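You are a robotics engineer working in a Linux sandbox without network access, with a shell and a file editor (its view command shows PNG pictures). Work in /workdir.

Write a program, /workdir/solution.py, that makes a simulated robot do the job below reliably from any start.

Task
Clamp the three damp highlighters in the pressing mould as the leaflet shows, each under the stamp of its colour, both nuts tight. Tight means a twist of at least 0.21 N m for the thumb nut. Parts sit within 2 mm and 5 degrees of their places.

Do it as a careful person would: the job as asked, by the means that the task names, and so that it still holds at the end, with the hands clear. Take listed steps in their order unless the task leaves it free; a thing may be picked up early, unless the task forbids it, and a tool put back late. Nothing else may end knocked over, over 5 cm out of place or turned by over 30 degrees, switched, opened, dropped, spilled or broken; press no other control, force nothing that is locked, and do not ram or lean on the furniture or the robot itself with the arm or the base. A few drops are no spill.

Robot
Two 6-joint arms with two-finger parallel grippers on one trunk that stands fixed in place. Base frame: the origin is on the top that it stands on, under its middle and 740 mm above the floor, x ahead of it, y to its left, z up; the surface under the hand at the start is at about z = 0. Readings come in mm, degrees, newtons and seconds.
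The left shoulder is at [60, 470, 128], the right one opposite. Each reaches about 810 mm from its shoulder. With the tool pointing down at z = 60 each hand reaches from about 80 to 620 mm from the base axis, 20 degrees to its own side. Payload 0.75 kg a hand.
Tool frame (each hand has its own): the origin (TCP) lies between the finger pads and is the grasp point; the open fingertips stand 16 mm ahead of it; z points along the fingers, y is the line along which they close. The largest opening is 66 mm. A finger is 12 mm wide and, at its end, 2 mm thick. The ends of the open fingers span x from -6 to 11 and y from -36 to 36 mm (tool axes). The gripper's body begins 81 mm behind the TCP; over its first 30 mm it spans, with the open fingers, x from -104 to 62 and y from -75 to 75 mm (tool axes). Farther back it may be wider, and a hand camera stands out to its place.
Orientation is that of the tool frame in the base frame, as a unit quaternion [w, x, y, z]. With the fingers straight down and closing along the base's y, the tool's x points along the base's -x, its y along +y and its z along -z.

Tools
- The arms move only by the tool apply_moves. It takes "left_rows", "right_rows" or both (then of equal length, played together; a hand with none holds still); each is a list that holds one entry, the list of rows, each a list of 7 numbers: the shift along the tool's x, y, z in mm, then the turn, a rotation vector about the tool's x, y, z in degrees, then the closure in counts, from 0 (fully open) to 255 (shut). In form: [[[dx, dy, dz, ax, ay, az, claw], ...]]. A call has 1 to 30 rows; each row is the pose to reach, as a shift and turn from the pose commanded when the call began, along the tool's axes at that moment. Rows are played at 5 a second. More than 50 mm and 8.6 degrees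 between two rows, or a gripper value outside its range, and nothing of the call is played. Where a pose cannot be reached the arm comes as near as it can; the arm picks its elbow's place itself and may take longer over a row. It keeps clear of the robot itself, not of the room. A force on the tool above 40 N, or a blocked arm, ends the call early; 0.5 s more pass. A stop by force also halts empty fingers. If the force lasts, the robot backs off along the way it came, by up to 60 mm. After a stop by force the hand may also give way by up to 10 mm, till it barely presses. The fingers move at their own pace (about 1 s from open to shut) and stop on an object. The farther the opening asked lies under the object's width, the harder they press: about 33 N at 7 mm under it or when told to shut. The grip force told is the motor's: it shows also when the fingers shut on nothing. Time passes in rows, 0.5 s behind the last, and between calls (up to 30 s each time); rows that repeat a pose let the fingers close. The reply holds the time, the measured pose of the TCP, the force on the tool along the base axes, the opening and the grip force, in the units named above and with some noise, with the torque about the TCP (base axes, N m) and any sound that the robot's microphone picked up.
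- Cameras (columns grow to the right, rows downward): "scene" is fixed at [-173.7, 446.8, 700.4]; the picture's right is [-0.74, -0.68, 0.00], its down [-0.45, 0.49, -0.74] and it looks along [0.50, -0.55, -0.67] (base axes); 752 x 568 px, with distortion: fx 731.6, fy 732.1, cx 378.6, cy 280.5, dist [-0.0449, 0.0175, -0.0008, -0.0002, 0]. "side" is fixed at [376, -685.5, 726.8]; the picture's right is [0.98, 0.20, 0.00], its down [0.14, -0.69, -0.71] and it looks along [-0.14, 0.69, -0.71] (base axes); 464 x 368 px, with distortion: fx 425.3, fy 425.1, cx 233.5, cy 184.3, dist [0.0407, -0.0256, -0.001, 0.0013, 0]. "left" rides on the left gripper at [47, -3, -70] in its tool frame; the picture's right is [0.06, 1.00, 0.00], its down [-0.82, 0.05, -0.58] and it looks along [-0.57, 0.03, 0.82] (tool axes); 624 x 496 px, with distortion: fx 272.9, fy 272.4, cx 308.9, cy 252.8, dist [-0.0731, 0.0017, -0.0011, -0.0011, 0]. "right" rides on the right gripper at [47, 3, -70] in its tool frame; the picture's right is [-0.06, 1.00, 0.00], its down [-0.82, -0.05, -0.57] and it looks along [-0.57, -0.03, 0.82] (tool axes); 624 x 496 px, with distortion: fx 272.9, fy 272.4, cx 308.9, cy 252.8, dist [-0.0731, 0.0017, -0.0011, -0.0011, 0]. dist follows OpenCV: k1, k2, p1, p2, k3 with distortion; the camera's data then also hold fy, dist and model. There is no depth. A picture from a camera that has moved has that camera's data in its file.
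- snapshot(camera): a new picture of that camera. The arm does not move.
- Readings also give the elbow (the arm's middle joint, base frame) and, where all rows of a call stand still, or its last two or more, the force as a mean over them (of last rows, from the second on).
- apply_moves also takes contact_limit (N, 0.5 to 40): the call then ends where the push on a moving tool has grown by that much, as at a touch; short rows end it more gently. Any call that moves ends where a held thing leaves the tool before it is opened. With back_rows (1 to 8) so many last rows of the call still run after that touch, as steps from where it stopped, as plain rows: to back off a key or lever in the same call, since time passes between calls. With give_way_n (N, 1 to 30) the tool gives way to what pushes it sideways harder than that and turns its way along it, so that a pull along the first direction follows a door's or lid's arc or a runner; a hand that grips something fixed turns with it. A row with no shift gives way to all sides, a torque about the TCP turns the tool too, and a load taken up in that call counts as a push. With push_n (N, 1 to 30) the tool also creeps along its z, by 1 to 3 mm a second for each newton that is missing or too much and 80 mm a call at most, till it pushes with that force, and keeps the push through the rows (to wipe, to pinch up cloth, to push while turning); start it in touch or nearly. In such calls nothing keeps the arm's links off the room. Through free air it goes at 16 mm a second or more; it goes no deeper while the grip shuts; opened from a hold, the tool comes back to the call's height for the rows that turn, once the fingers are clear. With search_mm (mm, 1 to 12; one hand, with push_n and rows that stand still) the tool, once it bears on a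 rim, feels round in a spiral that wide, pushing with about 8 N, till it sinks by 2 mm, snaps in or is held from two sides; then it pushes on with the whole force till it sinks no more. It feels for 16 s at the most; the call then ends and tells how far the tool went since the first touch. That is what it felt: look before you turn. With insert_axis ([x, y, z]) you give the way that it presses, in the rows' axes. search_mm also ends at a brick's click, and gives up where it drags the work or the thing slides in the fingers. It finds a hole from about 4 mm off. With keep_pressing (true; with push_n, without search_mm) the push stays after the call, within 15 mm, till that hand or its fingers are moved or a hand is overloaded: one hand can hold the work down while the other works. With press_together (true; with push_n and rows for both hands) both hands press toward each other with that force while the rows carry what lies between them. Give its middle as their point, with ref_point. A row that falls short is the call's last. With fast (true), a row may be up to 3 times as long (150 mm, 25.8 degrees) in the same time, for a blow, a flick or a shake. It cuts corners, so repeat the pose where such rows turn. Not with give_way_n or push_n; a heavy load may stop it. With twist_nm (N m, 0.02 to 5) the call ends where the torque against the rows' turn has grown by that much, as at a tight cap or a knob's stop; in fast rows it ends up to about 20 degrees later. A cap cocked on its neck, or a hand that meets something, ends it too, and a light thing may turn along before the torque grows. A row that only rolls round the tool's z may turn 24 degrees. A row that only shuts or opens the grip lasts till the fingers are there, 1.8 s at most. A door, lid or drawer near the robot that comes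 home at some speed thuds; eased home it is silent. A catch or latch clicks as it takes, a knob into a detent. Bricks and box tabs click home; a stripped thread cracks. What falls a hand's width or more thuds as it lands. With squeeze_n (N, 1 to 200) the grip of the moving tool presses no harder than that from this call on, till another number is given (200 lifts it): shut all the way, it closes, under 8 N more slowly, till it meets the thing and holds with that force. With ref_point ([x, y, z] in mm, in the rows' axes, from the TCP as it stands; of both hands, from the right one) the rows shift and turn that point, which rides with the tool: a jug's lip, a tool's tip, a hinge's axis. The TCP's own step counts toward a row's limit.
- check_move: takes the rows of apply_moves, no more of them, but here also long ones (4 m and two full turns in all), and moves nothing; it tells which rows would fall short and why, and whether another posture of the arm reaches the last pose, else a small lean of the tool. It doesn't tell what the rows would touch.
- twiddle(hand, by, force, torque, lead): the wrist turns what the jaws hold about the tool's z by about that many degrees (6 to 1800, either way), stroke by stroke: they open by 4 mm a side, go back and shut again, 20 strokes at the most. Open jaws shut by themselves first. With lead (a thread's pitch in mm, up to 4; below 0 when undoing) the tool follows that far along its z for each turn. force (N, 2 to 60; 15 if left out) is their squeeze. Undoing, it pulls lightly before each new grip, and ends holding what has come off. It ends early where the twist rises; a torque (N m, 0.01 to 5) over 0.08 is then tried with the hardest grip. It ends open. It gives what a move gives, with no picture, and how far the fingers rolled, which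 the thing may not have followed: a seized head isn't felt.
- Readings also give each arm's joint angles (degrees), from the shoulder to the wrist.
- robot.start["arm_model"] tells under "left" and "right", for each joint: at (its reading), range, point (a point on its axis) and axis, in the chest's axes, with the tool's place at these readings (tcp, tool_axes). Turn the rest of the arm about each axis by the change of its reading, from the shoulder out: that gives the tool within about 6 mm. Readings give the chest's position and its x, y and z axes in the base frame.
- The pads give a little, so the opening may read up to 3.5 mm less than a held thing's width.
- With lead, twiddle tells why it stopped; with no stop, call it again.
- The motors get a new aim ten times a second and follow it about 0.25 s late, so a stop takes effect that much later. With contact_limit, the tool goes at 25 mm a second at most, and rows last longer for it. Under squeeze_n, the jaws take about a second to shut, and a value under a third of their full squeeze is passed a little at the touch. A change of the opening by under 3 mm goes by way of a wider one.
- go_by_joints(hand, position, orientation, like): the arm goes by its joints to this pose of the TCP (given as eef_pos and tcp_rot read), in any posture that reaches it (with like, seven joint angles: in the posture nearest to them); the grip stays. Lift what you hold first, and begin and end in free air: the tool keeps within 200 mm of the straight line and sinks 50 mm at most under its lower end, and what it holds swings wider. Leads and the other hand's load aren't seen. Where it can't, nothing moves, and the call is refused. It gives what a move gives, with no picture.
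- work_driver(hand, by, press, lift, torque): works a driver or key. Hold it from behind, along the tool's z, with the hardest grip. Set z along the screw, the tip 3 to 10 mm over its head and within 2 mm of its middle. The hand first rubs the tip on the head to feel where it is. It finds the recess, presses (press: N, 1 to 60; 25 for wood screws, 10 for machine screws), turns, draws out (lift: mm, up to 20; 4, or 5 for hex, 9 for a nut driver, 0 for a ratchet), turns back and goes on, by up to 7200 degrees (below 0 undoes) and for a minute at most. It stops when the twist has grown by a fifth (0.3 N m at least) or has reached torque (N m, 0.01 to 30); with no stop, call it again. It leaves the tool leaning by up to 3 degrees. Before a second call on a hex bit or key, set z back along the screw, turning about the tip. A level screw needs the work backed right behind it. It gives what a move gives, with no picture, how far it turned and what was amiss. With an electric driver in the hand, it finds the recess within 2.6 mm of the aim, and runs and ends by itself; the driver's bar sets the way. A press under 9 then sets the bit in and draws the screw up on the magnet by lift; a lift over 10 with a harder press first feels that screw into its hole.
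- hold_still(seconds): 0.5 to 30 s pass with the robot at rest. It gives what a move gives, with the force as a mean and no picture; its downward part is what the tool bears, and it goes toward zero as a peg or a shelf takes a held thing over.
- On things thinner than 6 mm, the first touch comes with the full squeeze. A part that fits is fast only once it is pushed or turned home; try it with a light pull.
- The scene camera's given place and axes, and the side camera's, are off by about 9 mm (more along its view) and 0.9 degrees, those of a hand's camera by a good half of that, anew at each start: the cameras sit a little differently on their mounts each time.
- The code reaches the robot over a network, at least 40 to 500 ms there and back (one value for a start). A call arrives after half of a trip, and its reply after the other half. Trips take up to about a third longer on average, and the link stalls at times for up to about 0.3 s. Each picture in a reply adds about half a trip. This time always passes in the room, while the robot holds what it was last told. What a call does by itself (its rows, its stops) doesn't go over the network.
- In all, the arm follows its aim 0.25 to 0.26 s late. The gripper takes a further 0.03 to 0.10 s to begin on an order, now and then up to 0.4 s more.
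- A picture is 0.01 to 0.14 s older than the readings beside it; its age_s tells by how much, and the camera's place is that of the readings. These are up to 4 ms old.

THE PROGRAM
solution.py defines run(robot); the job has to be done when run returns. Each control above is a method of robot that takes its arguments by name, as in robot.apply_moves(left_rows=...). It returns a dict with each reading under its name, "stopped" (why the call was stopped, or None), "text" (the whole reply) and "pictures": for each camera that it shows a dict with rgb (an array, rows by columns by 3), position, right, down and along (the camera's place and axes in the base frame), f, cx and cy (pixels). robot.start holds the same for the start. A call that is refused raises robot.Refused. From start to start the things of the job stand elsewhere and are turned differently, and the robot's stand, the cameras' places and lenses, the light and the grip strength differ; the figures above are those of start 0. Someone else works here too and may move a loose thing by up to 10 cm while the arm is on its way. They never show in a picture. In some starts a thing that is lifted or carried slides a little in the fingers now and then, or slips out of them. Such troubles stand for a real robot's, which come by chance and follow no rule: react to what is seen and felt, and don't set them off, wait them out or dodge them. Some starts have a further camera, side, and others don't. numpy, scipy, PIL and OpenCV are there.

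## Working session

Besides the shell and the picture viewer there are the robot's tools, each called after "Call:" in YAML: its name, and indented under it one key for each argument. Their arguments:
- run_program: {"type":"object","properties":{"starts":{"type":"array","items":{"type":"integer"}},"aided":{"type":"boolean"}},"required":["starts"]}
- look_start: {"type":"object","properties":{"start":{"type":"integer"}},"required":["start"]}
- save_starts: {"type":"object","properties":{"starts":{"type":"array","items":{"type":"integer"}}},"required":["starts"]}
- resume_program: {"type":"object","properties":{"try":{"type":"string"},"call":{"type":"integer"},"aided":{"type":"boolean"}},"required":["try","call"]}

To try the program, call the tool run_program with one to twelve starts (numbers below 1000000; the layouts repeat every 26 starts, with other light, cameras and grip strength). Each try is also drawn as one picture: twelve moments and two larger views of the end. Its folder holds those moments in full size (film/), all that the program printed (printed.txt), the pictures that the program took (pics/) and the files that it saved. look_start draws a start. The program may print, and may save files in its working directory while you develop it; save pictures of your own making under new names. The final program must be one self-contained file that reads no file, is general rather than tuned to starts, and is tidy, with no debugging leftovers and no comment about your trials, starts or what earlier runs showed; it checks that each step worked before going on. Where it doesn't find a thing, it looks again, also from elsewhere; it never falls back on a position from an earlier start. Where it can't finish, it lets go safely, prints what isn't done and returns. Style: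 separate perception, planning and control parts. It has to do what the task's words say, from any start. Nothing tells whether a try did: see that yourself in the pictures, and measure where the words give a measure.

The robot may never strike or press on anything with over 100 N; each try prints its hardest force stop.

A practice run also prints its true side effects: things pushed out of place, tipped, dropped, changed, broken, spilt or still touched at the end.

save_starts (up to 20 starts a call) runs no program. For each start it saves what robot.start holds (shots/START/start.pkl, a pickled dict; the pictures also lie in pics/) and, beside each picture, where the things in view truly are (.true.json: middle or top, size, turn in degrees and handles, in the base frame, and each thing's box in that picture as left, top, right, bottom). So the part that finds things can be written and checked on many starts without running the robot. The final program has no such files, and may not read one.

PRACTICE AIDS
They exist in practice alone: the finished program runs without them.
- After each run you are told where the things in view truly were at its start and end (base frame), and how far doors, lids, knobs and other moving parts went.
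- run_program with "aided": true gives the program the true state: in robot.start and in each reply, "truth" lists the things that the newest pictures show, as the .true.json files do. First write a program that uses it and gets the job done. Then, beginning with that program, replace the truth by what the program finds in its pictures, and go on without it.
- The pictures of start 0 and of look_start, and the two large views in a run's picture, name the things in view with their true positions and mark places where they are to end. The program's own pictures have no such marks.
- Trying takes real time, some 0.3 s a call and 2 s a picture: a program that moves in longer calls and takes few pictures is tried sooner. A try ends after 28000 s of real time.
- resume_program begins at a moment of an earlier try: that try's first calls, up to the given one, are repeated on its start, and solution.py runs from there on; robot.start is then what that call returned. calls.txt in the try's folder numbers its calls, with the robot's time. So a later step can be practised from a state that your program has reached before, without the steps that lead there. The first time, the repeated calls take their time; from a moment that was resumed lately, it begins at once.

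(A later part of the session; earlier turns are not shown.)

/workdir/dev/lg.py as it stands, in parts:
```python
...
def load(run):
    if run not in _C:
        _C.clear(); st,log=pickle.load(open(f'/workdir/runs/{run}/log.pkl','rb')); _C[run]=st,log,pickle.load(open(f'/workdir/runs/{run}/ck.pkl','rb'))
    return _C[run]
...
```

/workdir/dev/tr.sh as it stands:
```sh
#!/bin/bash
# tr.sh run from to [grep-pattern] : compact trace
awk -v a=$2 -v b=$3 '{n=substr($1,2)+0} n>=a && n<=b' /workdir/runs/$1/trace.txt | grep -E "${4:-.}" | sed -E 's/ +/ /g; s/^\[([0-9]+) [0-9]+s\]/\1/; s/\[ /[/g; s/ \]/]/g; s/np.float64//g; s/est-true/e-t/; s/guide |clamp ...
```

```bash
cd /workdir; for r in runs/021_*; do echo == $r; W=130 dev/tr.sh $(basename $r) 0 9999 STROKE | tail -5; done
```

```text
== runs/021_start116
472 STROKE nut 0.13 rolled 298.92 peak 0.06 grip 33.30 F [0.4, -0.8, -0.9] 20:0.03/28.1 20:0.06/28.1 20:0.03/28.1 20:0.04/28.1 20:
488 STROKE nut 0.13 rolled 85.34 peak 0.17 grip 32.70 F [-0.8, 0.3, 0.1] 2:0.02/28.0 4:0.01/28.0 8:0.03/28.0 15:0.07/28.0 20:0.01/
516 STROKE nut 0.31 rolled 116.72 peak 0.32 grip 33.00 F [1.3, 0.3, 2.9] 4:0.09/28.9 8:0.10/28.9 16:0.14/28.9 14:0.13/28.9 15:0.17
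532 STROKE nut 0.31 rolled 2.95 peak 0.43 grip 32.70 F [-0.7, -0.3, 1.0] 0:0.45/28.4 3:0.41/28.7
547 STROKE nut 0.31 rolled 3.41 peak 0.34 grip 33.00 F [0.5, -0.1, 0.1] 0:0.35/28.7 3:0.34/28.7
== runs/021_start118
468 STROKE nut 0.13 rolled 299.04 peak 0.07 grip 32.60 F [1.2, -0.1, -0.5] 20:0.06/27.9 20:0.06/27.9 20:0.06/27.9 20:0.03/27.9 20:
485 STROKE nut 0.13 rolled 142.01 peak 0.19 grip 33.50 F [2.4, -4.6, -0.2] 2:0.01/27.9 4:0.04/27.9 8:0.04/27.9 16:0.06/27.9 20:0.0
504 STROKE nut 0.31 rolled 22.14 peak 0.32 grip 33.10 F [1.2, 2.3, -3.5] 1:0.19/28.3 4:0.25/28.3 5:0.24/28.3 5:0.26/28.1 4:0.29/28
520 STROKE nut 0.31 rolled 3.51 peak 0.42 grip 33.00 F [-2.1, 2.8, 0.2] 0:0.41/28.5 3:0.44/28.5
535 STROKE nut 0.31 rolled 3.37 peak 0.34 grip 33.10 F [0.0, 1.3, -0.4] 0:0.32/28.4 3:0.36/28.4
== runs/021_start121
628 STROKE nut 0.13 rolled 299.18 peak 0.07 grip 33.00 F [-3.1, 3.3, 2.3] 20:0.05/28.6 20:0.03/28.6 20:0.04/28.6 20:0.03/28.6 20:0
646 STROKE nut 0.13 rolled 163.84 peak 0.17 grip 33.20 F [-2.5, 2.9, 0.1] 2:0.04/28.3 4:0.03/28.3 8:0.02/28.4 16:0.03/28.4 20:0.03
665 STROKE nut 0.31 rolled 24.11 peak 0.32 grip 32.90 F [1.3, 2.3, -3.4] 1:0.13/28.5 4:0.18/28.5 7:0.26/28.5 4:0.26/28.5 4:0.31/28
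681 STROKE nut 0.31 rolled 2.91 peak 0.40 grip 32.80 F [2.4, -3.5, 2.7] 0:0.39/28.5 3:0.40/28.5
696 STROKE nut 0.31 rolled 6.60 peak 0.33 grip 33.20 F [-0.4, -1.6, 5.1] 1:0.16/27.9 3:0.29/27.6 2:0.37/27.6
== runs/021_start122
515 STROKE nut 0.13 rolled 299.87 peak 0.09 grip 33.10 F [0.6, -3.0, -1.3] 20:0.05/27.9 20:0.04/28.0 21:0.03/28.0 20:0.01/28.0 20:
523 STROKE nut 0.13 rolled 5.06 peak 0.14 grip 33.50 F [-6.4, 5.3, 0.0] 1:0.13/28.4 4:0.14/28.3
546 STROKE nut 0.31 rolled 45.51 peak 0.32 grip 32.80 F [2.1, 3.9, -1.0] 2:0.10/28.0 4:0.14/28.0 7:0.15/28.0 13:0.24/28.0 6:0.26/2
564 STROKE nut 0.31 rolled 10.36 peak 0.34 grip 32.90 F [-1.7, 1.6, 0.1] 1:0.10/28.0 3:0.27/28.1 3:0.32/28.1 3:0.37/28.1
581 STROKE nut 0.31 rolled 12.36 peak 0.35 grip 32.80 F [0.7, 0.0, -0.7] 0:0.32/28.6 4:0.14/28.3 5:0.32/28.1 3:0.39/28.0
== runs/021_start123
623 STROKE nut 0.13 rolled 298.64 peak 0.06 grip 32.70 F [4.0, -6.9, 1.0] 20:0.05/28.8 20:0.04/28.8 20:0.06/28.8 20:0.04/28.8 20:0
644 STROKE nut 0.13 rolled 227.86 peak 0.14 grip 32.90 F [0.8, -1.8, -0.4] 2:0.05/28.7 4:0.02/28.7 8:0.03/28.7 16:0.05/28.7 20:0.0
664 STROKE nut 0.31 rolled 31.02 peak 0.32 grip 33.20 F [-0.2, -0.1, 8.3] 1:0.18/28.1 4:0.18/28.1 8:0.23/28.1 7:0.28/28.1 3:0.30/2
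682 STROKE nut 0.31 rolled 3.10 peak 0.44 grip 33.10 F [1.4, -2.5, -4.4] 0:0.44/28.2 3:0.44/28.2
696 STROKE nut 0.31 rolled 3.43 peak 0.39 grip 32.90 F [0.1, 1.0, 8.9] 0:0.37/28.5 3:0.41/28.5
== runs/021_start124
517 STROKE nut 0.13 rolled 201.94 peak 0.21 grip 33.30 F [-1.6, 1.0, 0.0] 1:0.06/28.7 4:0.03/28.7 8:0.02/28.7 16:0.03/28.7 20:0.05
544 STROKE nut 0.31 rolled 118.86 peak 0.29 grip 32.80 F [0.9, 2.1, 6.6] 4:0.08/27.8 8:0.06/27.8 16:0.12/27.8 16:0.13/27.8 15:0.15
553 STROKE nut 0.31 rolled 3.74 peak 0.34 grip 33.10 F [0.8, 1.8, -0.9] 1:0.36/28.1 3:0.33/28.1
570 STROKE nut 0.31 rolled 7.04 peak 0.40 grip 33.30 F [-0.9, -1.8, 0.0] 1:0.21/28.4 4:0.31/27.9 3:0.48/27.9
587 STROKE nut 0.31 rolled 3.37 peak 0.32 grip 32.60 F [-2.1, -2.5, 0.5] 0:0.31/28.0 3:0.33/28.0
== runs/021_start125
510 STROKE nut 0.13 rolled 299.01 peak 0.08 grip 23.20 F [1.0, -1.0, -0.1] 20:0.05/29.0 20:0.02/29.0 20:0.08/28.9 19:0.05/28.9 20:
525 STROKE nut 0.13 rolled 101.60 peak 0.19 grip 23.60 F [-1.8, 3.6, -1.0] 1:0.07/28.9 4:0.04/28.9 8:0.05/28.9 16:0.06/28.9 20:0.0
554 STROKE nut 0.31 rolled 134.37 peak 0.31 grip 22.80 F [2.5, 3.6, -0.1] 16:0.10/28.7 17:0.11/28.7 17:0.10/28.7 17:0.20/28.8 9:0.
572 STROKE nut 0.31 rolled 2.82 peak 0.36 grip 23.30 F [-0.6, 1.2, 2.5] 0:0.29/28.2 3:0.44/28.2
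589 STROKE nut 0.31 rolled 13.20 peak 0.32 grip 22.50 F [2.1, 1.0, 6.8] 1:0.17/28.3 3:0.29/28.1 3:0.31/28.1 3:0.30/28.1 3:0.33/28.
== runs/021_start126
477 STROKE nut 0.13 rolled 299.24 peak 0.06 grip 33.70 F [-0.3, 1.6, 5.2] 20:0.07/28.9 20:0.02/28.9 20:-0.01/28.9 20:0.05/28.9 20:
496 STROKE nut 0.13 rolled 180.89 peak 0.22 grip 33.10 F [-0.9, 3.2, -0.3] 2:0.01/28.7 3:0.05/28.7 8:0.06/28.7 16:0.04/28.7 20:0.0
523 STROKE nut 0.31 rolled 122.94 peak 0.31 grip 33.30 F [3.4, 6.0, -0.8] 4:0.07/28.0 8:0.07/28.0 15:0.08/28.0 19:0.12/28.0 16:0.1
538 STROKE nut 0.31 rolled 9.24 peak 0.31 grip 33.00 F [-3.2, 2.3, 0.4] 1:0.34/28.8 3:0.15/28.4 5:0.47/27.9
552 STROKE nut 0.31 rolled 3.45 peak 0.33 grip 33.30 F [4.3, 5.4, -0.6] 1:0.35/28.1 3:0.31/28.1
== runs/021_start127
586 STROKE nut 0.13 rolled 147.94 peak 0.18 grip 32.80 F [-2.6, 2.1, 1.0] 2:0.06/28.1 4:0.08/28.1 8:0.01/28.1 16:0.03/28.1 20:0.06
613 STROKE nut 0.31 rolled 127.70 peak 0.30 grip 33.10 F [2.2, 3.8, -0.2] 4:0.07/28.1 8:0.06/28.1 16:0.08/28.1 19:0.09/28.1 18:0.1
624 STROKE nut 0.31 rolled 18.08 peak 0.34 grip 33.70 F [0.2, -1.0, 4.3] 1:0.22/28.6 4:0.21/28.0 8:0.28/28.0 3:0.33/28.0 3:0.34/28
640 STROKE nut 0.31 rolled 2.38 peak 0.39 grip 33.20 F [-0.6, -2.2, 1.8] -0:0.32/28.2 2:0.45/28.5
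654 STROKE nut 0.31 rolled 3.79 peak 0.35 grip 32.90 F [-2.7, -2.4, 1.8] 1:0.35/28.9 3:0.36/28.9
== runs/021_start128
541 STROKE nut 0.13 rolled 160.03 peak 0.24 grip 20.80 F [-0.2, 2.5, 1.8] 2:0.08/28.1 4:0.01/28.1 8:0.05/28.1 15:0.02/28.1 21:0.03
567 STROKE nut 0.31 rolled 127.25 peak 0.26 grip 21.40 F [0.4, 0.8, -0.4] 1:0.08/29.0 4:0.09/29.0 8:0.06/29.0 16:0.07/29.0 20:0.10
577 STROKE nut 0.31 rolled 15.34 peak 0.33 grip 21.40 F [0.9, 3.3, 0.0] 1:0.22/29.0 4:0.11/28.3 7:0.34/28.4 3:0.32/28.1
598 STROKE nut 0.31 rolled 15.03 peak 0.39 grip 21.00 F [-1.8, 3.3, -0.3] 1:0.17/28.9 4:0.18/28.4 7:0.32/28.4 3:0.46/28.4
617 STROKE nut 0.31 rolled 20.45 peak 0.35 grip 21.50 F [0.6, 1.5, -0.1] 0:0.24/29.0 4:0.25/29.0 5:0.21/28.8 8:0.34/28.6 3:0.37/28
== runs/021_start129
614 STROKE nut 0.13 rolled 246.69 peak 0.20 grip 33.30 F [1.6, -4.4, 0.2] 4:0.07/28.8 8:0.07/28.8 16:0.03/28.8 20:0.03/28.8 20:0.0
643 STROKE nut 0.31 rolled 124.32 peak 0.30 grip 32.70 F [0.9, 3.1, -0.2] 8:0.12/28.6 16:0.11/28.6 16:0.10/28.6 17:0.13/28.6 15:0.
655 STROKE nut 0.31 rolled 18.12 peak 0.31 grip 32.70 F [-2.7, -5.7, 1.2] 1:0.17/28.1 4:0.26/28.3 4:0.29/28.3 3:0.30/28.3 3:0.31/2
673 STROKE nut 0.31 rolled 2.99 peak 0.46 grip 33.00 F [-1.2, -0.5, 4.0] 0:0.46/28.5 3:0.45/28.6
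690 STROKE nut 0.31 rolled 3.61 peak 0.32 grip 32.50 F [0.8, -0.4, 3.0] 0:0.33/28.8 3:0.30/28.8
```

```bash
cd /workdir; cat > dev/th.py <<'EOF'
import pickle,sys,numpy as np
for run in sys.argv[1:]:
    start,log=pickle.load(open(f'/workdir/runs/{run}/log.pkl','rb'))
    print('==',run); last={}
    for n,(name,kw,r) in enumerate(log,1):
        if isinstance(r,dict) and r.get('truth'):
            for x in r['truth']:
                if 'centre' in x and any(k in x['name'] for k in('stamp','mould base','guide plate','clamp bar')):
                    v=(tuple(x['centre']),x.get('yaw'))
                    if abs(v[0][0]-320)<40 and abs(v[0][1]+35)<100 and v[0][2]<70 and last.get(x['name'])!=v[0] and (n>230 or 'mould' in x['name']):
                        print(n,x['name'],v, end=' | ')
                    last[x['name']]=v[0]
    print()
print([x for x in r['truth'] if 'stamp' in x['name']][:1] if r.get('truth') else '')
EOF
python3 dev/th.py 021_start116 021_start118 021_start121
```

```text
== 021_start116
1 mould base ((295.0, -10.0, 46.0), -90.0) | 346 clamp bar ((295.0, -10.0, 66.0), -90.0) | 353 clamp bar ((295.0, -11.0, 66.0), -90.0) | 430 clamp bar ((295.0, -11.0, 67.0), -90.0) | 431 clamp bar ((295.0, -10.0, 67.0), -90.0) | 439 clamp bar ((295.0, -10.0, 66.0), -90.0) | 515 bronze stamp ((297.0, -62.0, 45.0), 10.0) | 533 gold stamp ((296.0, 43.0, 45.0), -171.0) | 
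== 021_start118
1 mould base ((295.0, -10.0, 46.0), -90.0) | 266 gold stamp ((296.0, 42.0, 45.0), 125.0) | 284 gold stamp ((295.0, 42.0, 45.0), 125.0) | 335 gold stamp ((296.0, 42.0, 45.0), 125.0) | 335 bronze stamp ((296.0, -61.0, 45.0), 151.0) | 346 rose stamp ((295.0, -9.0, 45.0), 65.0) | 346 bronze stamp ((295.0, -61.0, 45.0), 151.0) | 346 guide plate ((295.0, -10.0, 30.0), -90.0) | 351 guide plate ((295.0, -9.0, 30.0), -90.0) | 352 rose stamp ((295.0, -8.0, 45.0), 65.0) | 366 rose stamp ((295.0, -9.0, 45.0), 65.0) | 366 guide plate ((295.0, -10.0, 30.0), -90.0) | 373 guide plate ((295.0, -9.0, 30.0), -90.0) | 391 rose stamp ((295.0, -8.0, 45.0), 65.0) | 392 rose stamp ((295.0, -9.0, 45.0), 65.0) | 393 rose stamp ((295.0, -8.0, 45.0), 65.0) | 428 bronze stamp ((296.0, -61.0, 45.0), 151.0) | 429 clamp bar ((295.0, -9.0, 67.0), 90.0) | 437 clamp bar ((295.0, -9.0, 66.0), 90.0) | 476 gold stamp ((295.0, 42.0, 45.0), 125.0) | 476 bronze stamp ((296.0, -60.0, 45.0), 151.0) | 482 gold stamp ((296.0, 42.0, 45.0), 125.0) | 483 gold stamp ((295.0, 42.0, 45.0), 125.0) | 502 gold stamp ((296.0, 42.0, 45.0), 125.0) | 504 mould base ((295.0, -9.0, 46.0), -90.0) | 505 mould base ((295.0, -10.0, 46.0), -90.0) | 
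== 021_start121
1 mould base ((345.0, -60.0, 46.0), -90.0) | 78 mould base ((346.0, -60.0, 46.0), -90.0) | 89 mould base ((346.0, -59.0, 46.0), -90.0) | 95 mould base ((345.0, -59.0, 46.0), -90.0) | 96 mould base ((345.0, -58.0, 46.0), -90.0) | 99 mould base ((345.0, -57.0, 46.0), -90.0) | 232 gold stamp ((344.0, -5.0, 47.0), -26.0) | 234 gold stamp ((344.0, -5.0, 46.0), -26.0) | 235 gold stamp ((345.0, -5.0, 46.0), -25.0) | 236 gold stamp ((345.0, -5.0, 45.0), -26.0) | 253 rose stamp ((346.0, -57.0, 67.0), -165.0) | 255 rose stamp ((345.0, -58.0, 58.0), -165.0) | 257 rose stamp ((345.0, -57.0, 54.0), -165.0) | 258 rose stamp ((346.0, -56.0, 50.0), -165.0) | 260 rose stamp ((345.0, -57.0, 57.0), -165.0) | 261 rose stamp ((345.0, -57.0, 58.0), -165.0) | 262 rose stamp ((345.0, -57.0, 56.0), -165.0) | 263 rose stamp ((345.0, -57.0, 54.0), -165.0) | 264 rose stamp ((346.0, -56.0, 47.0), -165.0) | 264 guide plate ((345.0, -57.0, 30.0), -90.0) | 266 rose stamp ((346.0, -57.0, 46.0), -165.0) | 269 rose stamp ((346.0, -57.0, 45.0), -165.0) | 294 bronze stamp ((346.0, -114.0, 66.0), 26.0) | 296 bronze stamp ((346.0, -110.0, 61.0), 26.0) | 298 bronze stamp ((347.0, -109.0, 55.0), 26.0) | 299 bronze stamp ((346.0, -110.0, 54.0), 26.0) | 301 bronze stamp ((347.0, -108.0, 57.0), 26.0) | 302 bronze stamp ((347.0, -109.0, 57.0), 26.0) | 303 bronze stamp ((347.0, -109.0, 56.0), 26.0) | 304 bronze stamp ((347.0, -110.0, 56.0), 26.0) | 305 bronze stamp ((346.0, -110.0, 56.0), 26.0) | 306 bronze stamp ((345.0, -110.0, 55.0), 26.0) | 308 bronze stamp ((347.0, -108.0, 49.0), 26.0) | 310 bronze stamp ((346.0, -109.0, 46.0), 26.0) | 311 bronze stamp ((346.0, -109.0, 45.0), 26.0) | 336 clamp bar ((344.0, -58.0, 67.0), 90.0) | 337 clamp bar ((344.0, -58.0, 66.0), 90.0) | 378 clamp bar ((345.0,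 -58.0, 66.0), 90.0) | 486 rose stamp ((346.0, -56.0, 45.0), -165.0) | 503 rose stamp ((346.0, -57.0, 45.0), -165.0) | 510 rose stamp ((346.0, -56.0, 45.0), -165.0) | 519 rose stamp ((346.0, -57.0, 45.0), -165.0) | 580 clamp bar ((345.0, -58.0, 67.0), 90.0) | 581 gold stamp ((345.0, -5.0, 46.0), -26.0) | 582 gold stamp ((345.0, -5.0, 45.0), -26.0) | 589 clamp bar ((345.0, -58.0, 66.0), 90.0) | 621 rose stamp ((346.0, -56.0, 45.0), -165.0) | 627 rose stamp ((346.0, -57.0, 45.0), -165.0) | 635 rose stamp ((346.0, -56.0, 45.0), -165.0) | 637 rose stamp ((346.0, -57.0, 45.0), -165.0) | 641 rose stamp ((346.0, -56.0, 45.0), -165.0) | 681 rose stamp ((346.0, -57.0, 45.0), -165.0) | 695 rose stamp ((346.0, -56.0, 45.0), -165.0) | 
[{'name': 'gold stamp', 'centre': [345.0, -5.0, 45.0], 'size': [42.0, 42.0, 32.0], 'yaw': -26.0, 'tilt': 0, 'foot_top_z': [29.0, 61.0]}]
```

```bash
cd /workdir; for r in 121 123 124 127 129; do echo == $r; W=170 dev/tr.sh 021_start$r 0 9999 'SETBACK|STEP|SEATED.*False|reply'; done | cut -c1-120 | grep -v 'reply apply_moves None'
```

```text
== 121
30 === STEP 0 gold pan cpu 15.05
59 SEATED gold pan False ([5.35, 1.46], 'in mould [-48.2 -3.8 15.]', (5.4)) | true rel [-3. 49. -19.] tilt 5
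97 === STEP 1 rose pan cpu 21.38
125 === STEP 2 bronze pan cpu 24.04
174 === STEP 3 plate cpu 29.56
211 === STEP 4 gold stamp cpu 31.56
238 === STEP 5 rose stamp cpu 33.44
271 === STEP 6 bronze stamp cpu 35.59
276 SETBACK the bronze stamp has moved
313 === STEP 7 bar cpu 39.84
339 === STEP 8 nut cpu 41.60
445 === STEP 9 nut cpu 46.80
530 === STEP 10 tighten cpu 50.11
== 123
14 === STEP 0 gold pan cpu 12.64
39 === STEP 1 rose pan cpu 15.20
72 === STEP 2 bronze pan cpu 18.10
122 === STEP 3 plate cpu 23.41
156 === STEP 4 gold stamp cpu 25.23
198 === STEP 5 rose stamp cpu 27.69
231 === STEP 6 bronze stamp cpu 30.23
256 === STEP 7 bar cpu 31.93
294 === STEP 8 nut cpu 33.91
311 SETBACK the nut was missed
335 SETBACK the nut has shifted in the fingers
464 === STEP 9 nut cpu 45.08
527 === STEP 10 tighten cpu 47.29
== 124
14 === STEP 0 gold pan cpu 14.35
36 === STEP 1 rose pan cpu 16.61
55 === STEP 2 bronze pan cpu 19.34
76 === STEP 3 plate cpu 21.90
110 === STEP 4 gold stamp cpu 24.22
141 === STEP 5 rose stamp cpu 26.37
155 SETBACK the rose stamp has shifted in the fingers
171 SETBACK the rose stamp does not lie where it was put
200 === STEP 6 bronze stamp cpu 32.35
226 === STEP 7 bar cpu 34.23
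252 === STEP 8 nut cpu 36.14
345 === STEP 9 nut cpu 41.30
415 === STEP 10 tighten cpu 43.77
== 127
14 === STEP 0 gold pan cpu 12.48
36 === STEP 1 rose pan cpu 14.80
58 === STEP 2 bronze pan cpu 17.45
104 === STEP 3 plate cpu 22.85
141 === STEP 4 gold stamp cpu 25.55
147 SETBACK the gold stamp has moved
176 === STEP 5 rose stamp cpu 29.83
210 === STEP 6 bronze stamp cpu 32.21
237 === STEP 7 bar cpu 34.70
254 SETBACK the bar was missed
289 === STEP 8 nut cpu 38.37
403 === STEP 9 nut cpu 44.17
466 === STEP 10 tighten cpu 46.38
== 129
14 === STEP 0 gold pan cpu 13.52
37 === STEP 1 rose pan cpu 16.02
57 === STEP 2 bronze pan cpu 18.45
107 SEATED bronze pan False ([1.02, -1.24], 'in mould [51. 0. 12.3]', (0.6)) | true rel [0. -52. -20.] tilt 0
112 === STEP 3 plate cpu 25.07
138 === STEP 4 gold stamp cpu 26.84
167 === STEP 5 rose stamp cpu 28.71
221 SETBACK the rose stamp does not go in
269 === STEP 6 bronze stamp cpu 35.96
293 === STEP 7 bar cpu 37.85
334 === STEP 8 nut cpu 39.80
429 === STEP 9 nut cpu 44.70
501 === STEP 10 tighten cpu 47.28
```

```bash
cd /workdir; W=190 dev/tr.sh 021_start121 30 100 | grep -v '^[0-9]* nudge' | cut -c1-190
```

```text
30 move right 19 [220. -330. 200.] err [-0.6 -0.5 -1. 0.1 0.1 0.3] F [3.4, 2.6, 1.8]
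30 find gold stamp () [114.2 -181.8 -0.4] yaw 0.0 tilt [0.4 -1.4] | e-t [2.3 0.8 -0.4] ttilt 0 tz [0.0, 32.0]
30 === STEP 0 gold pan cpu 15.05
30 choose gold pan left lean 0 spot None
32 move left 16 [436.3 119.7 106.2] err [1.6 -1.1 -1.4 -0.1 -0.4 -0.] F [1.5, -1.5, 2.0]
33 reloc gold pan 1.00 [433. 119.9 15.1] yaw 0.0 tilt [0.3 0.1] | e-t [3. 1.9 0.1] ttilt 0 tz [15.0, 23.0]
34 move left 3 [436.1 119.9 54.4] err [1.6 -0.8 -0.9 0. 0.1 -0.] F [1.2, -1.3, 2.2]
35 reloc gold pan 1.00 [433.2 119.7 15.1] yaw 0.0 tilt [-0.1 0.3] | e-t [3.2 1.7 0.1] ttilt 0 tz [15.0, 23.0]
36 move left 2 [436.2 119.8 45.4] err [-0.5 -1.1 -1.6 -0.3 -0.1 -0.2] F [5.9, -4.9, -0.5]
37 move left 2 [436.2 119.8 37.2] err [1.6 1.2 0.7 -0. -0.2 0.3] F [1.1, -1.1, 1.5]
41 move left 2 [436. 120.9 49.6] err [-0.8 0.9 -1.4 0.1 0.2 0.1] F [-1.8, 0.8, -3.3]
42 held gold pan 1.00 [-2.5 0.2 -20.2] yaw -0.2 tilt [-0.4 -1.5] w 42.90 | e-t [3.5 1.5 0.2] ttilt 1 tz [27.0, 36.0]
43 move left 18 [350.7 -6.6 58.3] err [-9.7 -5.2 7.6 -1. 0.1 -0.7] F [-3.3, -2.4, 4.3]
44 held gold pan 1.00 [-2.5 0.2 -20.3] yaw -0.2 tilt [-0.1 -1.5] w 42.90 | e-t [2.9 2. 0.] ttilt 1 tz [44.0, 52.0]
45 move left 4 [350.4 -6.5 51.5] err [-9.4 -5.7 6. -0.6 0.1 -0.4] F [-5.6, -1.6, 5.7]
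46 held gold pan 1.00 [-2.5 0.2 -20.3] yaw -0.2 tilt [-0. -1.5] w 42.90 | e-t [3.3 1.2 0.4] ttilt 1 tz [36.0, 45.0]
56 UNSETTLED [2.5 0.5] 0.45 1.30
58 move left 4 [342.6 -12.2 76.] err [1.9 0.6 -4.4 0.2 0.2 0.1] F [-1.7, -0.6, -2.8]
59 SEATED gold pan False ([5.35, 1.46], 'in mould [-48.2 -3.8 15.]', (5.4)) | true rel [-3. 49. -19.] tilt 5
59 choose gold pan left lean 0 spot None
61 move left 13 [347.8 -6.7 113.1] err [6. 3. 0.8 0.2 -0.5 0.1] F [6.2, -9.4, 2.0]
62 reloc gold pan 1.00 [345. -9.4 21.7] yaw 44.5 tilt [0.9 0.9] | e-t [3.1 1.7 -1.3] ttilt 5 tz [21.0, 34.0]
63 move left 4 [347.5 -7. 61.8] err [6.5 3.8 -0.2 0.6 -0.5 0.1] F [-1.7, 2.4, -0.4]
64 reloc gold pan 1.00 [344.7 -9.8 22.6] yaw 44.6 tilt [2.7 2.6] | e-t [2.9 1.4 -0.4] ttilt 5 tz [21.0, 34.0]
65 move left 3 [347.8 -6.8 52.9] err [6.5 3.5 0.4 0. -0.5 0.4] F [5.4, -8.8, -0.5]
71 move left 3 [347.8 -6.8 44.7] err [2.6 2.5 -3.2 0.4 0. -0.1] F [-3.4, 5.1, 1.2]
79 move left 2 [347.2 -5.7 55.5] err [-0.7 0.8 1.7 0.2 0.3 -0.3] F [-1.0, 2.4, -2.7]
80 held gold pan 1.00 [-2.5 0.1 -18.6] yaw -0.5 tilt [-0.8 -0.5] w 42.80 | e-t [3.2 1.7 0.2] ttilt 5 tz [37.0, 50.0]
81 move left 16 [351.4 -5.8 56.6] err [-0.4 -2.8 0. 0.1 -0.1 -0.2] F [-0.5, -2.8, 2.6]
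82 held gold pan 1.00 [-2.6 0.1 -18.5] yaw -0.5 tilt [-0.7 -0.5] w 42.80 | e-t [2.9 1.5 -0.2] ttilt 0 tz [38.0, 46.0]
83 move left 2 [351.4 -6.1 49.5] err [-1. -1.5 1.6 -0.2 -0.2 -0.1] F [3.9, -11.5, 1.7]
84 held gold pan 1.00 [-2.6 0.1 -18.5] yaw -0.5 tilt [-0.7 -0.5] w 42.80 | e-t [2.7 1.1 -0.6] ttilt 1 tz [32.0, 41.0]
94 UNSETTLED [0.7 0.4] 0.45 1.30
96 move left 4 [349.7 -10.9 74.6] err [-0.8 0.8 -6.3 0.6 0.1 -0.2] F [0.0, -2.4, -8.3]
97 SEATED gold pan True ([0.73, -1.44], 'in mould [-52.7 -0. 12.1]', (0.7)) | true rel [0. 52. -20.] tilt 0
97 === STEP 1 rose pan cpu 21.38
97 choose rose pan left lean 8 spot None
99 move left 9 [273.7 119.5 106.] err [2.4 1.4 -3.2 0.4 -0. -0.] F [0.7, -1.5, 1.8]
100 reloc rose pan 1.00 [273.5 119.6 15.2] yaw 0.0 tilt [0.4 0.] | e-t [3.6 1.6 0.2] ttilt 0 tz [15.0, 23.0]
```

```bash
cd /workdir; W=190 dev/tr.sh 021_start129 167 269 'held|PROBE|SETBACK|UNSETT|reloc|choose|SEATED|find' | cut -c1-190
```

```text
167 SEATED gold stamp True ([0.77, 0.0], 'in mould [-52.8 -0. 21.5]', (0.0)) | true rel [0. 53. -1.] tilt 0
167 choose rose stamp right lean 0 spot None
170 reloc rose stamp 1.00 [203.5 -239.1 5.2] yaw -0.2 tilt [-14. 0.] | e-t [3.6 0.9 -0.3] ttilt 15 tz [-2.0, 43.0]
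172 reloc rose stamp 0.97 [203.5 -239.1 5.4] yaw -0.8 tilt [-14.5 0.6] | e-t [3.5 1. -0.1] ttilt 15 tz [-2.0, 43.0]
178 held rose stamp 0.97 [-3.3 0.3 -28.3] yaw 0.2 tilt [0.1 -0.4] w 21.10 | e-t [2.5 1.7 0.5] ttilt 15 tz [12.0, 58.0]
180 held rose stamp 1.00 [-3.4 0. -28.2] yaw 0.2 tilt [0.1 -0.4] w 21.10 | e-t [1.1 3.5 1.1] ttilt 1 tz [49.0, 82.0]
182 held rose stamp 0.96 [-2.8 0.2 -22.5] yaw 0.2 tilt [-11.6 -0.4] w 21.10 | e-t [1.2 0.6 5.7] ttilt 1 tz [42.0, 75.0]
186 held rose stamp 1.00 [-2.8 0.2 -22.6] yaw 0.2 tilt [-11.6 -0.4] w 21.10 | e-t [0.7 1.2 5.6] ttilt 1 tz [29.0, 62.0]
186 PROBE rose stamp beside 0.74 over entry -0.20 F [-1.0, -1.8, 4.2]
188 held rose stamp 1.00 [-3. 0.2 -22.4] yaw 0.2 tilt [-11.6 -0.4] w 21.10 | e-t [1.1 1.1 6.1] ttilt 12 tz [31.0, 74.0]
194 held rose stamp 1.00 [-2.9 0.2 -22.6] yaw 0.2 tilt [-11.6 -0.4] w 21.10 | e-t [0.8 1.9 6.6] ttilt 9 tz [28.0, 69.0]
194 PROBE rose stamp beside 1.85 over entry 2.46 F [-1.2, -0.3, 8.3]
196 held rose stamp 0.96 [-2.8 0.2 -22.9] yaw 0.2 tilt [-11.6 -0.4] w 21.10 | e-t [1. 1.9 5.5] ttilt 8 tz [33.0, 73.0]
200 held rose stamp 1.00 [-1.7 0. -24.6] yaw 0.2 tilt [-12.3 0.1] w 21.10 | e-t [0.9 2. 3.5] ttilt 4 tz [29.0, 65.0]
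200 PROBE rose stamp beside 1.39 over entry -1.64 F [-4.5, -6.1, 5.3]
202 held rose stamp 0.96 [-1.8 -0. -24.5] yaw 0.2 tilt [-12.3 0.1] w 21.10 | e-t [0.6 2.1 4.] ttilt 5 tz [34.0, 70.0]
207 held rose stamp 1.00 [-1.7 -0. -24.6] yaw 0.2 tilt [-12.3 0.2] w 21.10 | e-t [0.6 1.9 3.8] ttilt 5 tz [29.0, 65.0]
207 PROBE rose stamp beside 1.67 over entry -1.32 F [-1.8, -4.4, 3.0]
209 held rose stamp 1.00 [-1.7 -0.1 -24.5] yaw 0.2 tilt [-12.3 0.2] w 20.50 | e-t [0.4 2.4 3.8] ttilt 5 tz [38.0, 74.0]
213 held rose stamp 1.00 [-1.8 -0. -24.5] yaw 0.2 tilt [-12.3 0.2] w 20.70 | e-t [1.1 1.9 4.2] ttilt 5 tz [29.0, 66.0]
213 PROBE rose stamp beside 1.14 over entry -0.94 F [-1.4, -4.8, 4.1]
215 held rose stamp 1.00 [-1.9 -0. -24.3] yaw 0.2 tilt [-12.3 0.2] w 20.70 | e-t [0.9 2.1 4.3] ttilt 5 tz [38.0, 74.0]
221 held rose stamp 1.00 [-1.8 -0. -24.4] yaw 0.2 tilt [-12.3 0.2] w 20.70 | e-t [0.7 2.1 4.2] ttilt 5 tz [29.0, 66.0]
221 PROBE rose stamp beside 0.91 over entry -0.94 F [-3.2, -4.7, 3.1]
221 SETBACK the rose stamp does not go in
223 held rose stamp 0.92 [-1.7 0. -24.5] yaw 0.2 tilt [-12.3 0.2] w 20.70 | e-t [2.8 3.2 3.8] ttilt 5 tz [15.0, 51.0]
234 UNSETTLED [1.4 4.3] 3.00 1.20
237 reloc rose stamp 0.96 [366.6 -255.2 8.9] yaw 31.1 tilt [-1.2 0.8] | e-t [4.2 4. 0.9] ttilt 0 tz [8.0, 40.0]
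237 choose rose stamp right lean 0 spot None
240 reloc rose stamp 0.82 [366.7 -254.9 8.4] yaw 31.1 tilt [-0.2 0.1] | e-t [4.6 4.1 0.4] ttilt 0 tz [8.0, 40.0]
242 reloc rose stamp 0.91 [366.5 -254.9 8.7] yaw 31.1 tilt [-0.6 0.3] | e-t [4.4 4.1 0.7] ttilt 0 tz [8.0, 40.0]
248 held rose stamp 1.00 [-4. -0.1 -28.8] yaw 0.1 tilt [0. 0.1] w 21.10 | e-t [3.4 4. 0.6] ttilt 0 tz [22.0, 54.0]
250 held rose stamp 0.93 [-3.9 -0.1 -28.9] yaw 0.1 tilt [0. 0.1] w 21.10 | e-t [1. 4. 0.3] ttilt 1 tz [49.0, 82.0]
252 held rose stamp 0.97 [-3.9 0. -28.9] yaw 0.1 tilt [-0. 0.] w 21.10 | e-t [1.2 3.4 0.8] ttilt 0 tz [43.0, 75.0]
261 held rose stamp 1.00 [-4. -0.1 -28.9] yaw 0.1 tilt [-0. 0.] w 21.10 | e-t [0.7 3.3 0.6] ttilt 1 tz [29.0, 62.0]
261 PROBE rose stamp beside 0.62 over entry -5.48 F [-2.8, -4.7, -0.7]
269 SEATED rose stamp True ([0.54, 0.01], 'in mould [-0.5 0.1 21.5]', (0.0)) | true rel [0. 0. -1.] tilt 0
269 choose bronze stamp right lean 0 spot None
```

```bash
cd /workdir; W=190 dev/tr.sh 021_start121 43 100 'nudge|move' | cut -c1-150; cat dev/r2.py; sed -n 1,60p dev/lg.py
```

```text
43 move left 18 [350.7 -6.6 58.3] err [-9.7 -5.2 7.6 -1. 0.1 -0.7] F [-3.3, -2.4, 4.3]
45 move left 4 [350.4 -6.5 51.5] err [-9.4 -5.7 6. -0.6 0.1 -0.4] F [-5.6, -1.6, 5.7]
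47 nudge left True err [-8.1 -3.4 1.5] [1.2 -1.1 0.3] F [-7.8, 4.7, 2.9]
48 nudge left True err [-6.8 -2.8 0.4] [2. -2.5 0.2] F [-7.2, 4.5, 2.7]
49 nudge left False err [-5.8 -2.7 0.5] [2.6 -3.5 0.2] F [-5.2, -2.1, -2.8]
50 nudge left False err [-4.4 -3.1 0.8] [2.9 -4.6 0.3] F [-3.6, -3.4, -0.2]
51 nudge left False err [-4.1 -2.2 1.] [3.6 -5.4 -0.2] F [-6.9, 2.7, -4.1]
52 nudge left False err [-3.4 -1.8 1.6] [3.9 -6.2 0.1] F [-2.9, -5.8, -1.4]
53 nudge left True err [-2.6 -1.9 1.] [4.2 -6.6 0.3] F [-9.9, 5.2, 2.7]
54 nudge left False err [-2.4 -1.6 1.5] [4.5 -6.8 0.1] F [-2.8, -6.0, -2.0]
55 nudge left True err [-2.1 -1.8 0.7] [4.5 -7.3 -0.2] F [-2.8, -7.7, 7.9]
56 nudge left False err [-2. -1.5 0.5] [4.7 -7.6 -0.1] F [-1.3, -11.4, 2.3]
58 move left 4 [342.6 -12.2 76.] err [1.9 0.6 -4.4 0.2 0.2 0.1] F [-1.7, -0.6, -2.8]
61 move left 13 [347.8 -6.7 113.1] err [6. 3. 0.8 0.2 -0.5 0.1] F [6.2, -9.4, 2.0]
63 move left 4 [347.5 -7. 61.8] err [6.5 3.8 -0.2 0.6 -0.5 0.1] F [-1.7, 2.4, -0.4]
65 move left 3 [347.8 -6.8 52.9] err [6.5 3.5 0.4 0. -0.5 0.4] F [5.4, -8.8, -0.5]
66 nudge left False err [3.2 4.1 1.8] [-0.5 1.3 0.2] F [-2.9, 5.0, -0.6]
67 nudge left False err [3.6 0.7 2.6] [-1.6 1.5 0.3] F [2.5, -4.4, 0.1]
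68 nudge left True err [2.7 0.5 1.6] [-2. 2.2 -0.2] F [0.7, -1.6, 1.5]
69 nudge left False err [0.7 2.3 1.6] [-1.7 2.9 -0.1] F [-0.6, 1.3, -0.3]
70 nudge left False err [1.6 0.4 1.9] [-2.1 2.8 -0.1] F [1.9, -4.0, 0.8]
71 move left 3 [347.8 -6.8 44.7] err [2.6 2.5 -3.2 0.4 0. -0.1] F [-3.4, 5.1, 1.2]
72 nudge left True err [2.8 1.9 -0.9] [-0. 0.6 0.1] F [-4.5, 8.0, 2.7]
73 nudge left True err [2.6 1.4 -0.6] [-0.4 1.2 0.4] F [-4.9, 8.7, 1.7]
74 nudge left False err [0.9 0.5 -0.5] [-1. 1.8 -0.1] F [5.3, -8.9, 3.5]
75 nudge left False err [0.8 0.6 -0.5] [-1. 1.8 -0.1] F [4.9, -8.4, 2.8]
76 nudge left False err [0.5 1. -0.4] [-0.9 1.9 -0.1] F [0.0, 0.3, -0.4]
77 nudge left False err [0.3 0.3 -0.3] [-1.1 2.1 -0.1] F [2.5, -2.0, -0.3]
79 move left 2 [347.2 -5.7 55.5] err [-0.7 0.8 1.7 0.2 0.3 -0.3] F [-1.0, 2.4, -2.7]
81 move left 16 [351.4 -5.8 56.6] err [-0.4 -2.8 0. 0.1 -0.1 -0.2] F [-0.5, -2.8, 2.6]
83 move left 2 [351.4 -6.1 49.5] err [-1. -1.5 1.6 -0.2 -0.2 -0.1] F [3.9, -11.5, 1.7]
85 nudge left True err [-1.3 -1. 0.2] [0.3 -0. -0.1] F [-4.9, 3.7, 1.3]
86 nudge left False err [-0.6 -1.4 -0.1] [0.3 -0.4 0.1] F [-2.5, 2.1, -0.4]
87 nudge left False err [-0.8 -1.2 -0.2] [0.4 -0.4 0.1] F [-1.0, -5.6, -0.9]
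88 nudge left False err [-0.9 -0.8 -0.] [0.6 -0.4 0.1] F [-0.5, -2.9, -3.1]
89 nudge left False err [-0.8 -0.6 0.] [0.8 -0.8 -0.1] F [0.4, -3.9, -2.0]
90 nudge left False err [-0.5 -0.5 -0.2] [0.9 -1. 0.2] F [2.1, -7.9, 2.2]
91 nudge left False err [-0.5 -0.4 0.4] [1. -1.1 -0.] F [-1.1, -3.1, -2.5]
92 nudge left False err [-0.5 -0.4 0.4] [1. -1.1 -0.] F [2.3, -5.8, 0.2]
93 nudge left False err [-0.5 -0.4 0.4] [1. -1.1 -0.] F [0.6, -5.3, -0.7]
94 nudge left False err [-0.5 -0.4 0.4] [1. -1.1 -0.] F [1.1, -5.9, -1.0]
96 move left 4 [349.7 -10.9 74.6] err [-0.8 0.8 -6.3 0.6 0.1 -0.2] F [0.0, -2.4, -8.3]
99 move left 9 [273.7 119.5 106.] err [2.4 1.4 -3.2 0.4 -0. -0.] F [0.7, -1.5, 1.8]
exec(open('/workdir/dev/lg.py').read())
import re
big=[];N=0
for run in sys.argv[1:]:
    tr=open(f'/workdir/runs/{run}/trace.txt').read().split('\n'); A=[];B=[]
    for l in tr:
        m=re.match(r'\[(\d+) \d+s\]  held (\w+) stamp ([\d.]+) \[(.*?)\] yaw (\S+) tilt \[(.*?)\]',l)
        if m:
            s,pic,T=pic_at(run,int(m[1])); t=s.stamps[m[2]]; t.holder=pic.eye.hand; tl=np.array(m[6].split(),float)
            t.pose=P=pose(turn=DOWN)@pose(np.array(m[4].split(),float),rotation((-tl[1],tl[0],0))@rotation((0,0,float(m[5]))))
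            b=s.relocate_held(t,pic,True); d=difference(t.pose,P); N+=1
            if np.abs(d[:3]).max()>0.5 or np.abs(d[3:5]).max()>1: print(run[-3:],m[1],m[3],round(b,2),d)
print(N)
exec(open('/workdir/dev/lib.py').read())
_C={}
def load(run):
    if run not in _C:
        _C.clear(); st,log=pickle.load(open(f'/workdir/runs/{run}/log.pkl','rb')); _C[run]=st,log,pickle.load(open(f'/workdir/runs/{run}/ck.pkl','rb'))
    return _C[run]
def rgb_of(run,n):
    r=load(run)[1][n-1][2]; h,p=list(r['pictures'].items())[0]; return cv2.imdecode(p['rgb'],1)
def scene_at(run,n):
    st,log,ck=load(run); d=max([c for c in ck.values() if c['n']<=n] or [ck[0]],key=lambda c:c['n']); s=Scene(st)
    for t in [s.board,s.mould,s.leaflet]+s.parts: t.pose=None if d['things'][t.name] is None else d['things'][t.name].copy()
    s.estimate.covariance=d['cov'].copy()
    for h,e in s.eyes.items(): e.error.values,e.mount.pose,e.grey=[x.copy() for x in d['eyes'][h]]
    return s
def pic_at(run,n,s=None,reg=True):
    st,log,ck=load(run); s=s or scene_at(run,n); name,kw,r=log[n-1]; assert name=='snapshot',name
    h=kw['camera']; p=dict(r['pictures'][h]); p['rgb']=cv2.imdecode(p['rgb'],1)
    prev=next(l[2] for l in log[n-2::-1] if l[0]!='snapshot' and isinstance(l[2],dict))
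    pic=Picture(s.eyes[h],p,prev)
    if reg: s.register(pic); pic.refresh()
    return s,pic,r.get('truth')
def crop(im,c,r,sc):
    x,y=int(c[0]),int(c[1]); im=cv2.copyMakeBorder(im,r,r,r,r,cv2.BORDER_CONSTANT); return cv2.resize(im[y:y+2*r,x:x+2*r],None,fx=sc,fy=sc,interpolation=cv2.INTER_CUBIC)
def label(im,t):
    im=np.ascontiguousarray(im); cv2.putText(im,str(t),(4,14),0,0.5,(255,255,0),1,cv2.LINE_AA); return im
```

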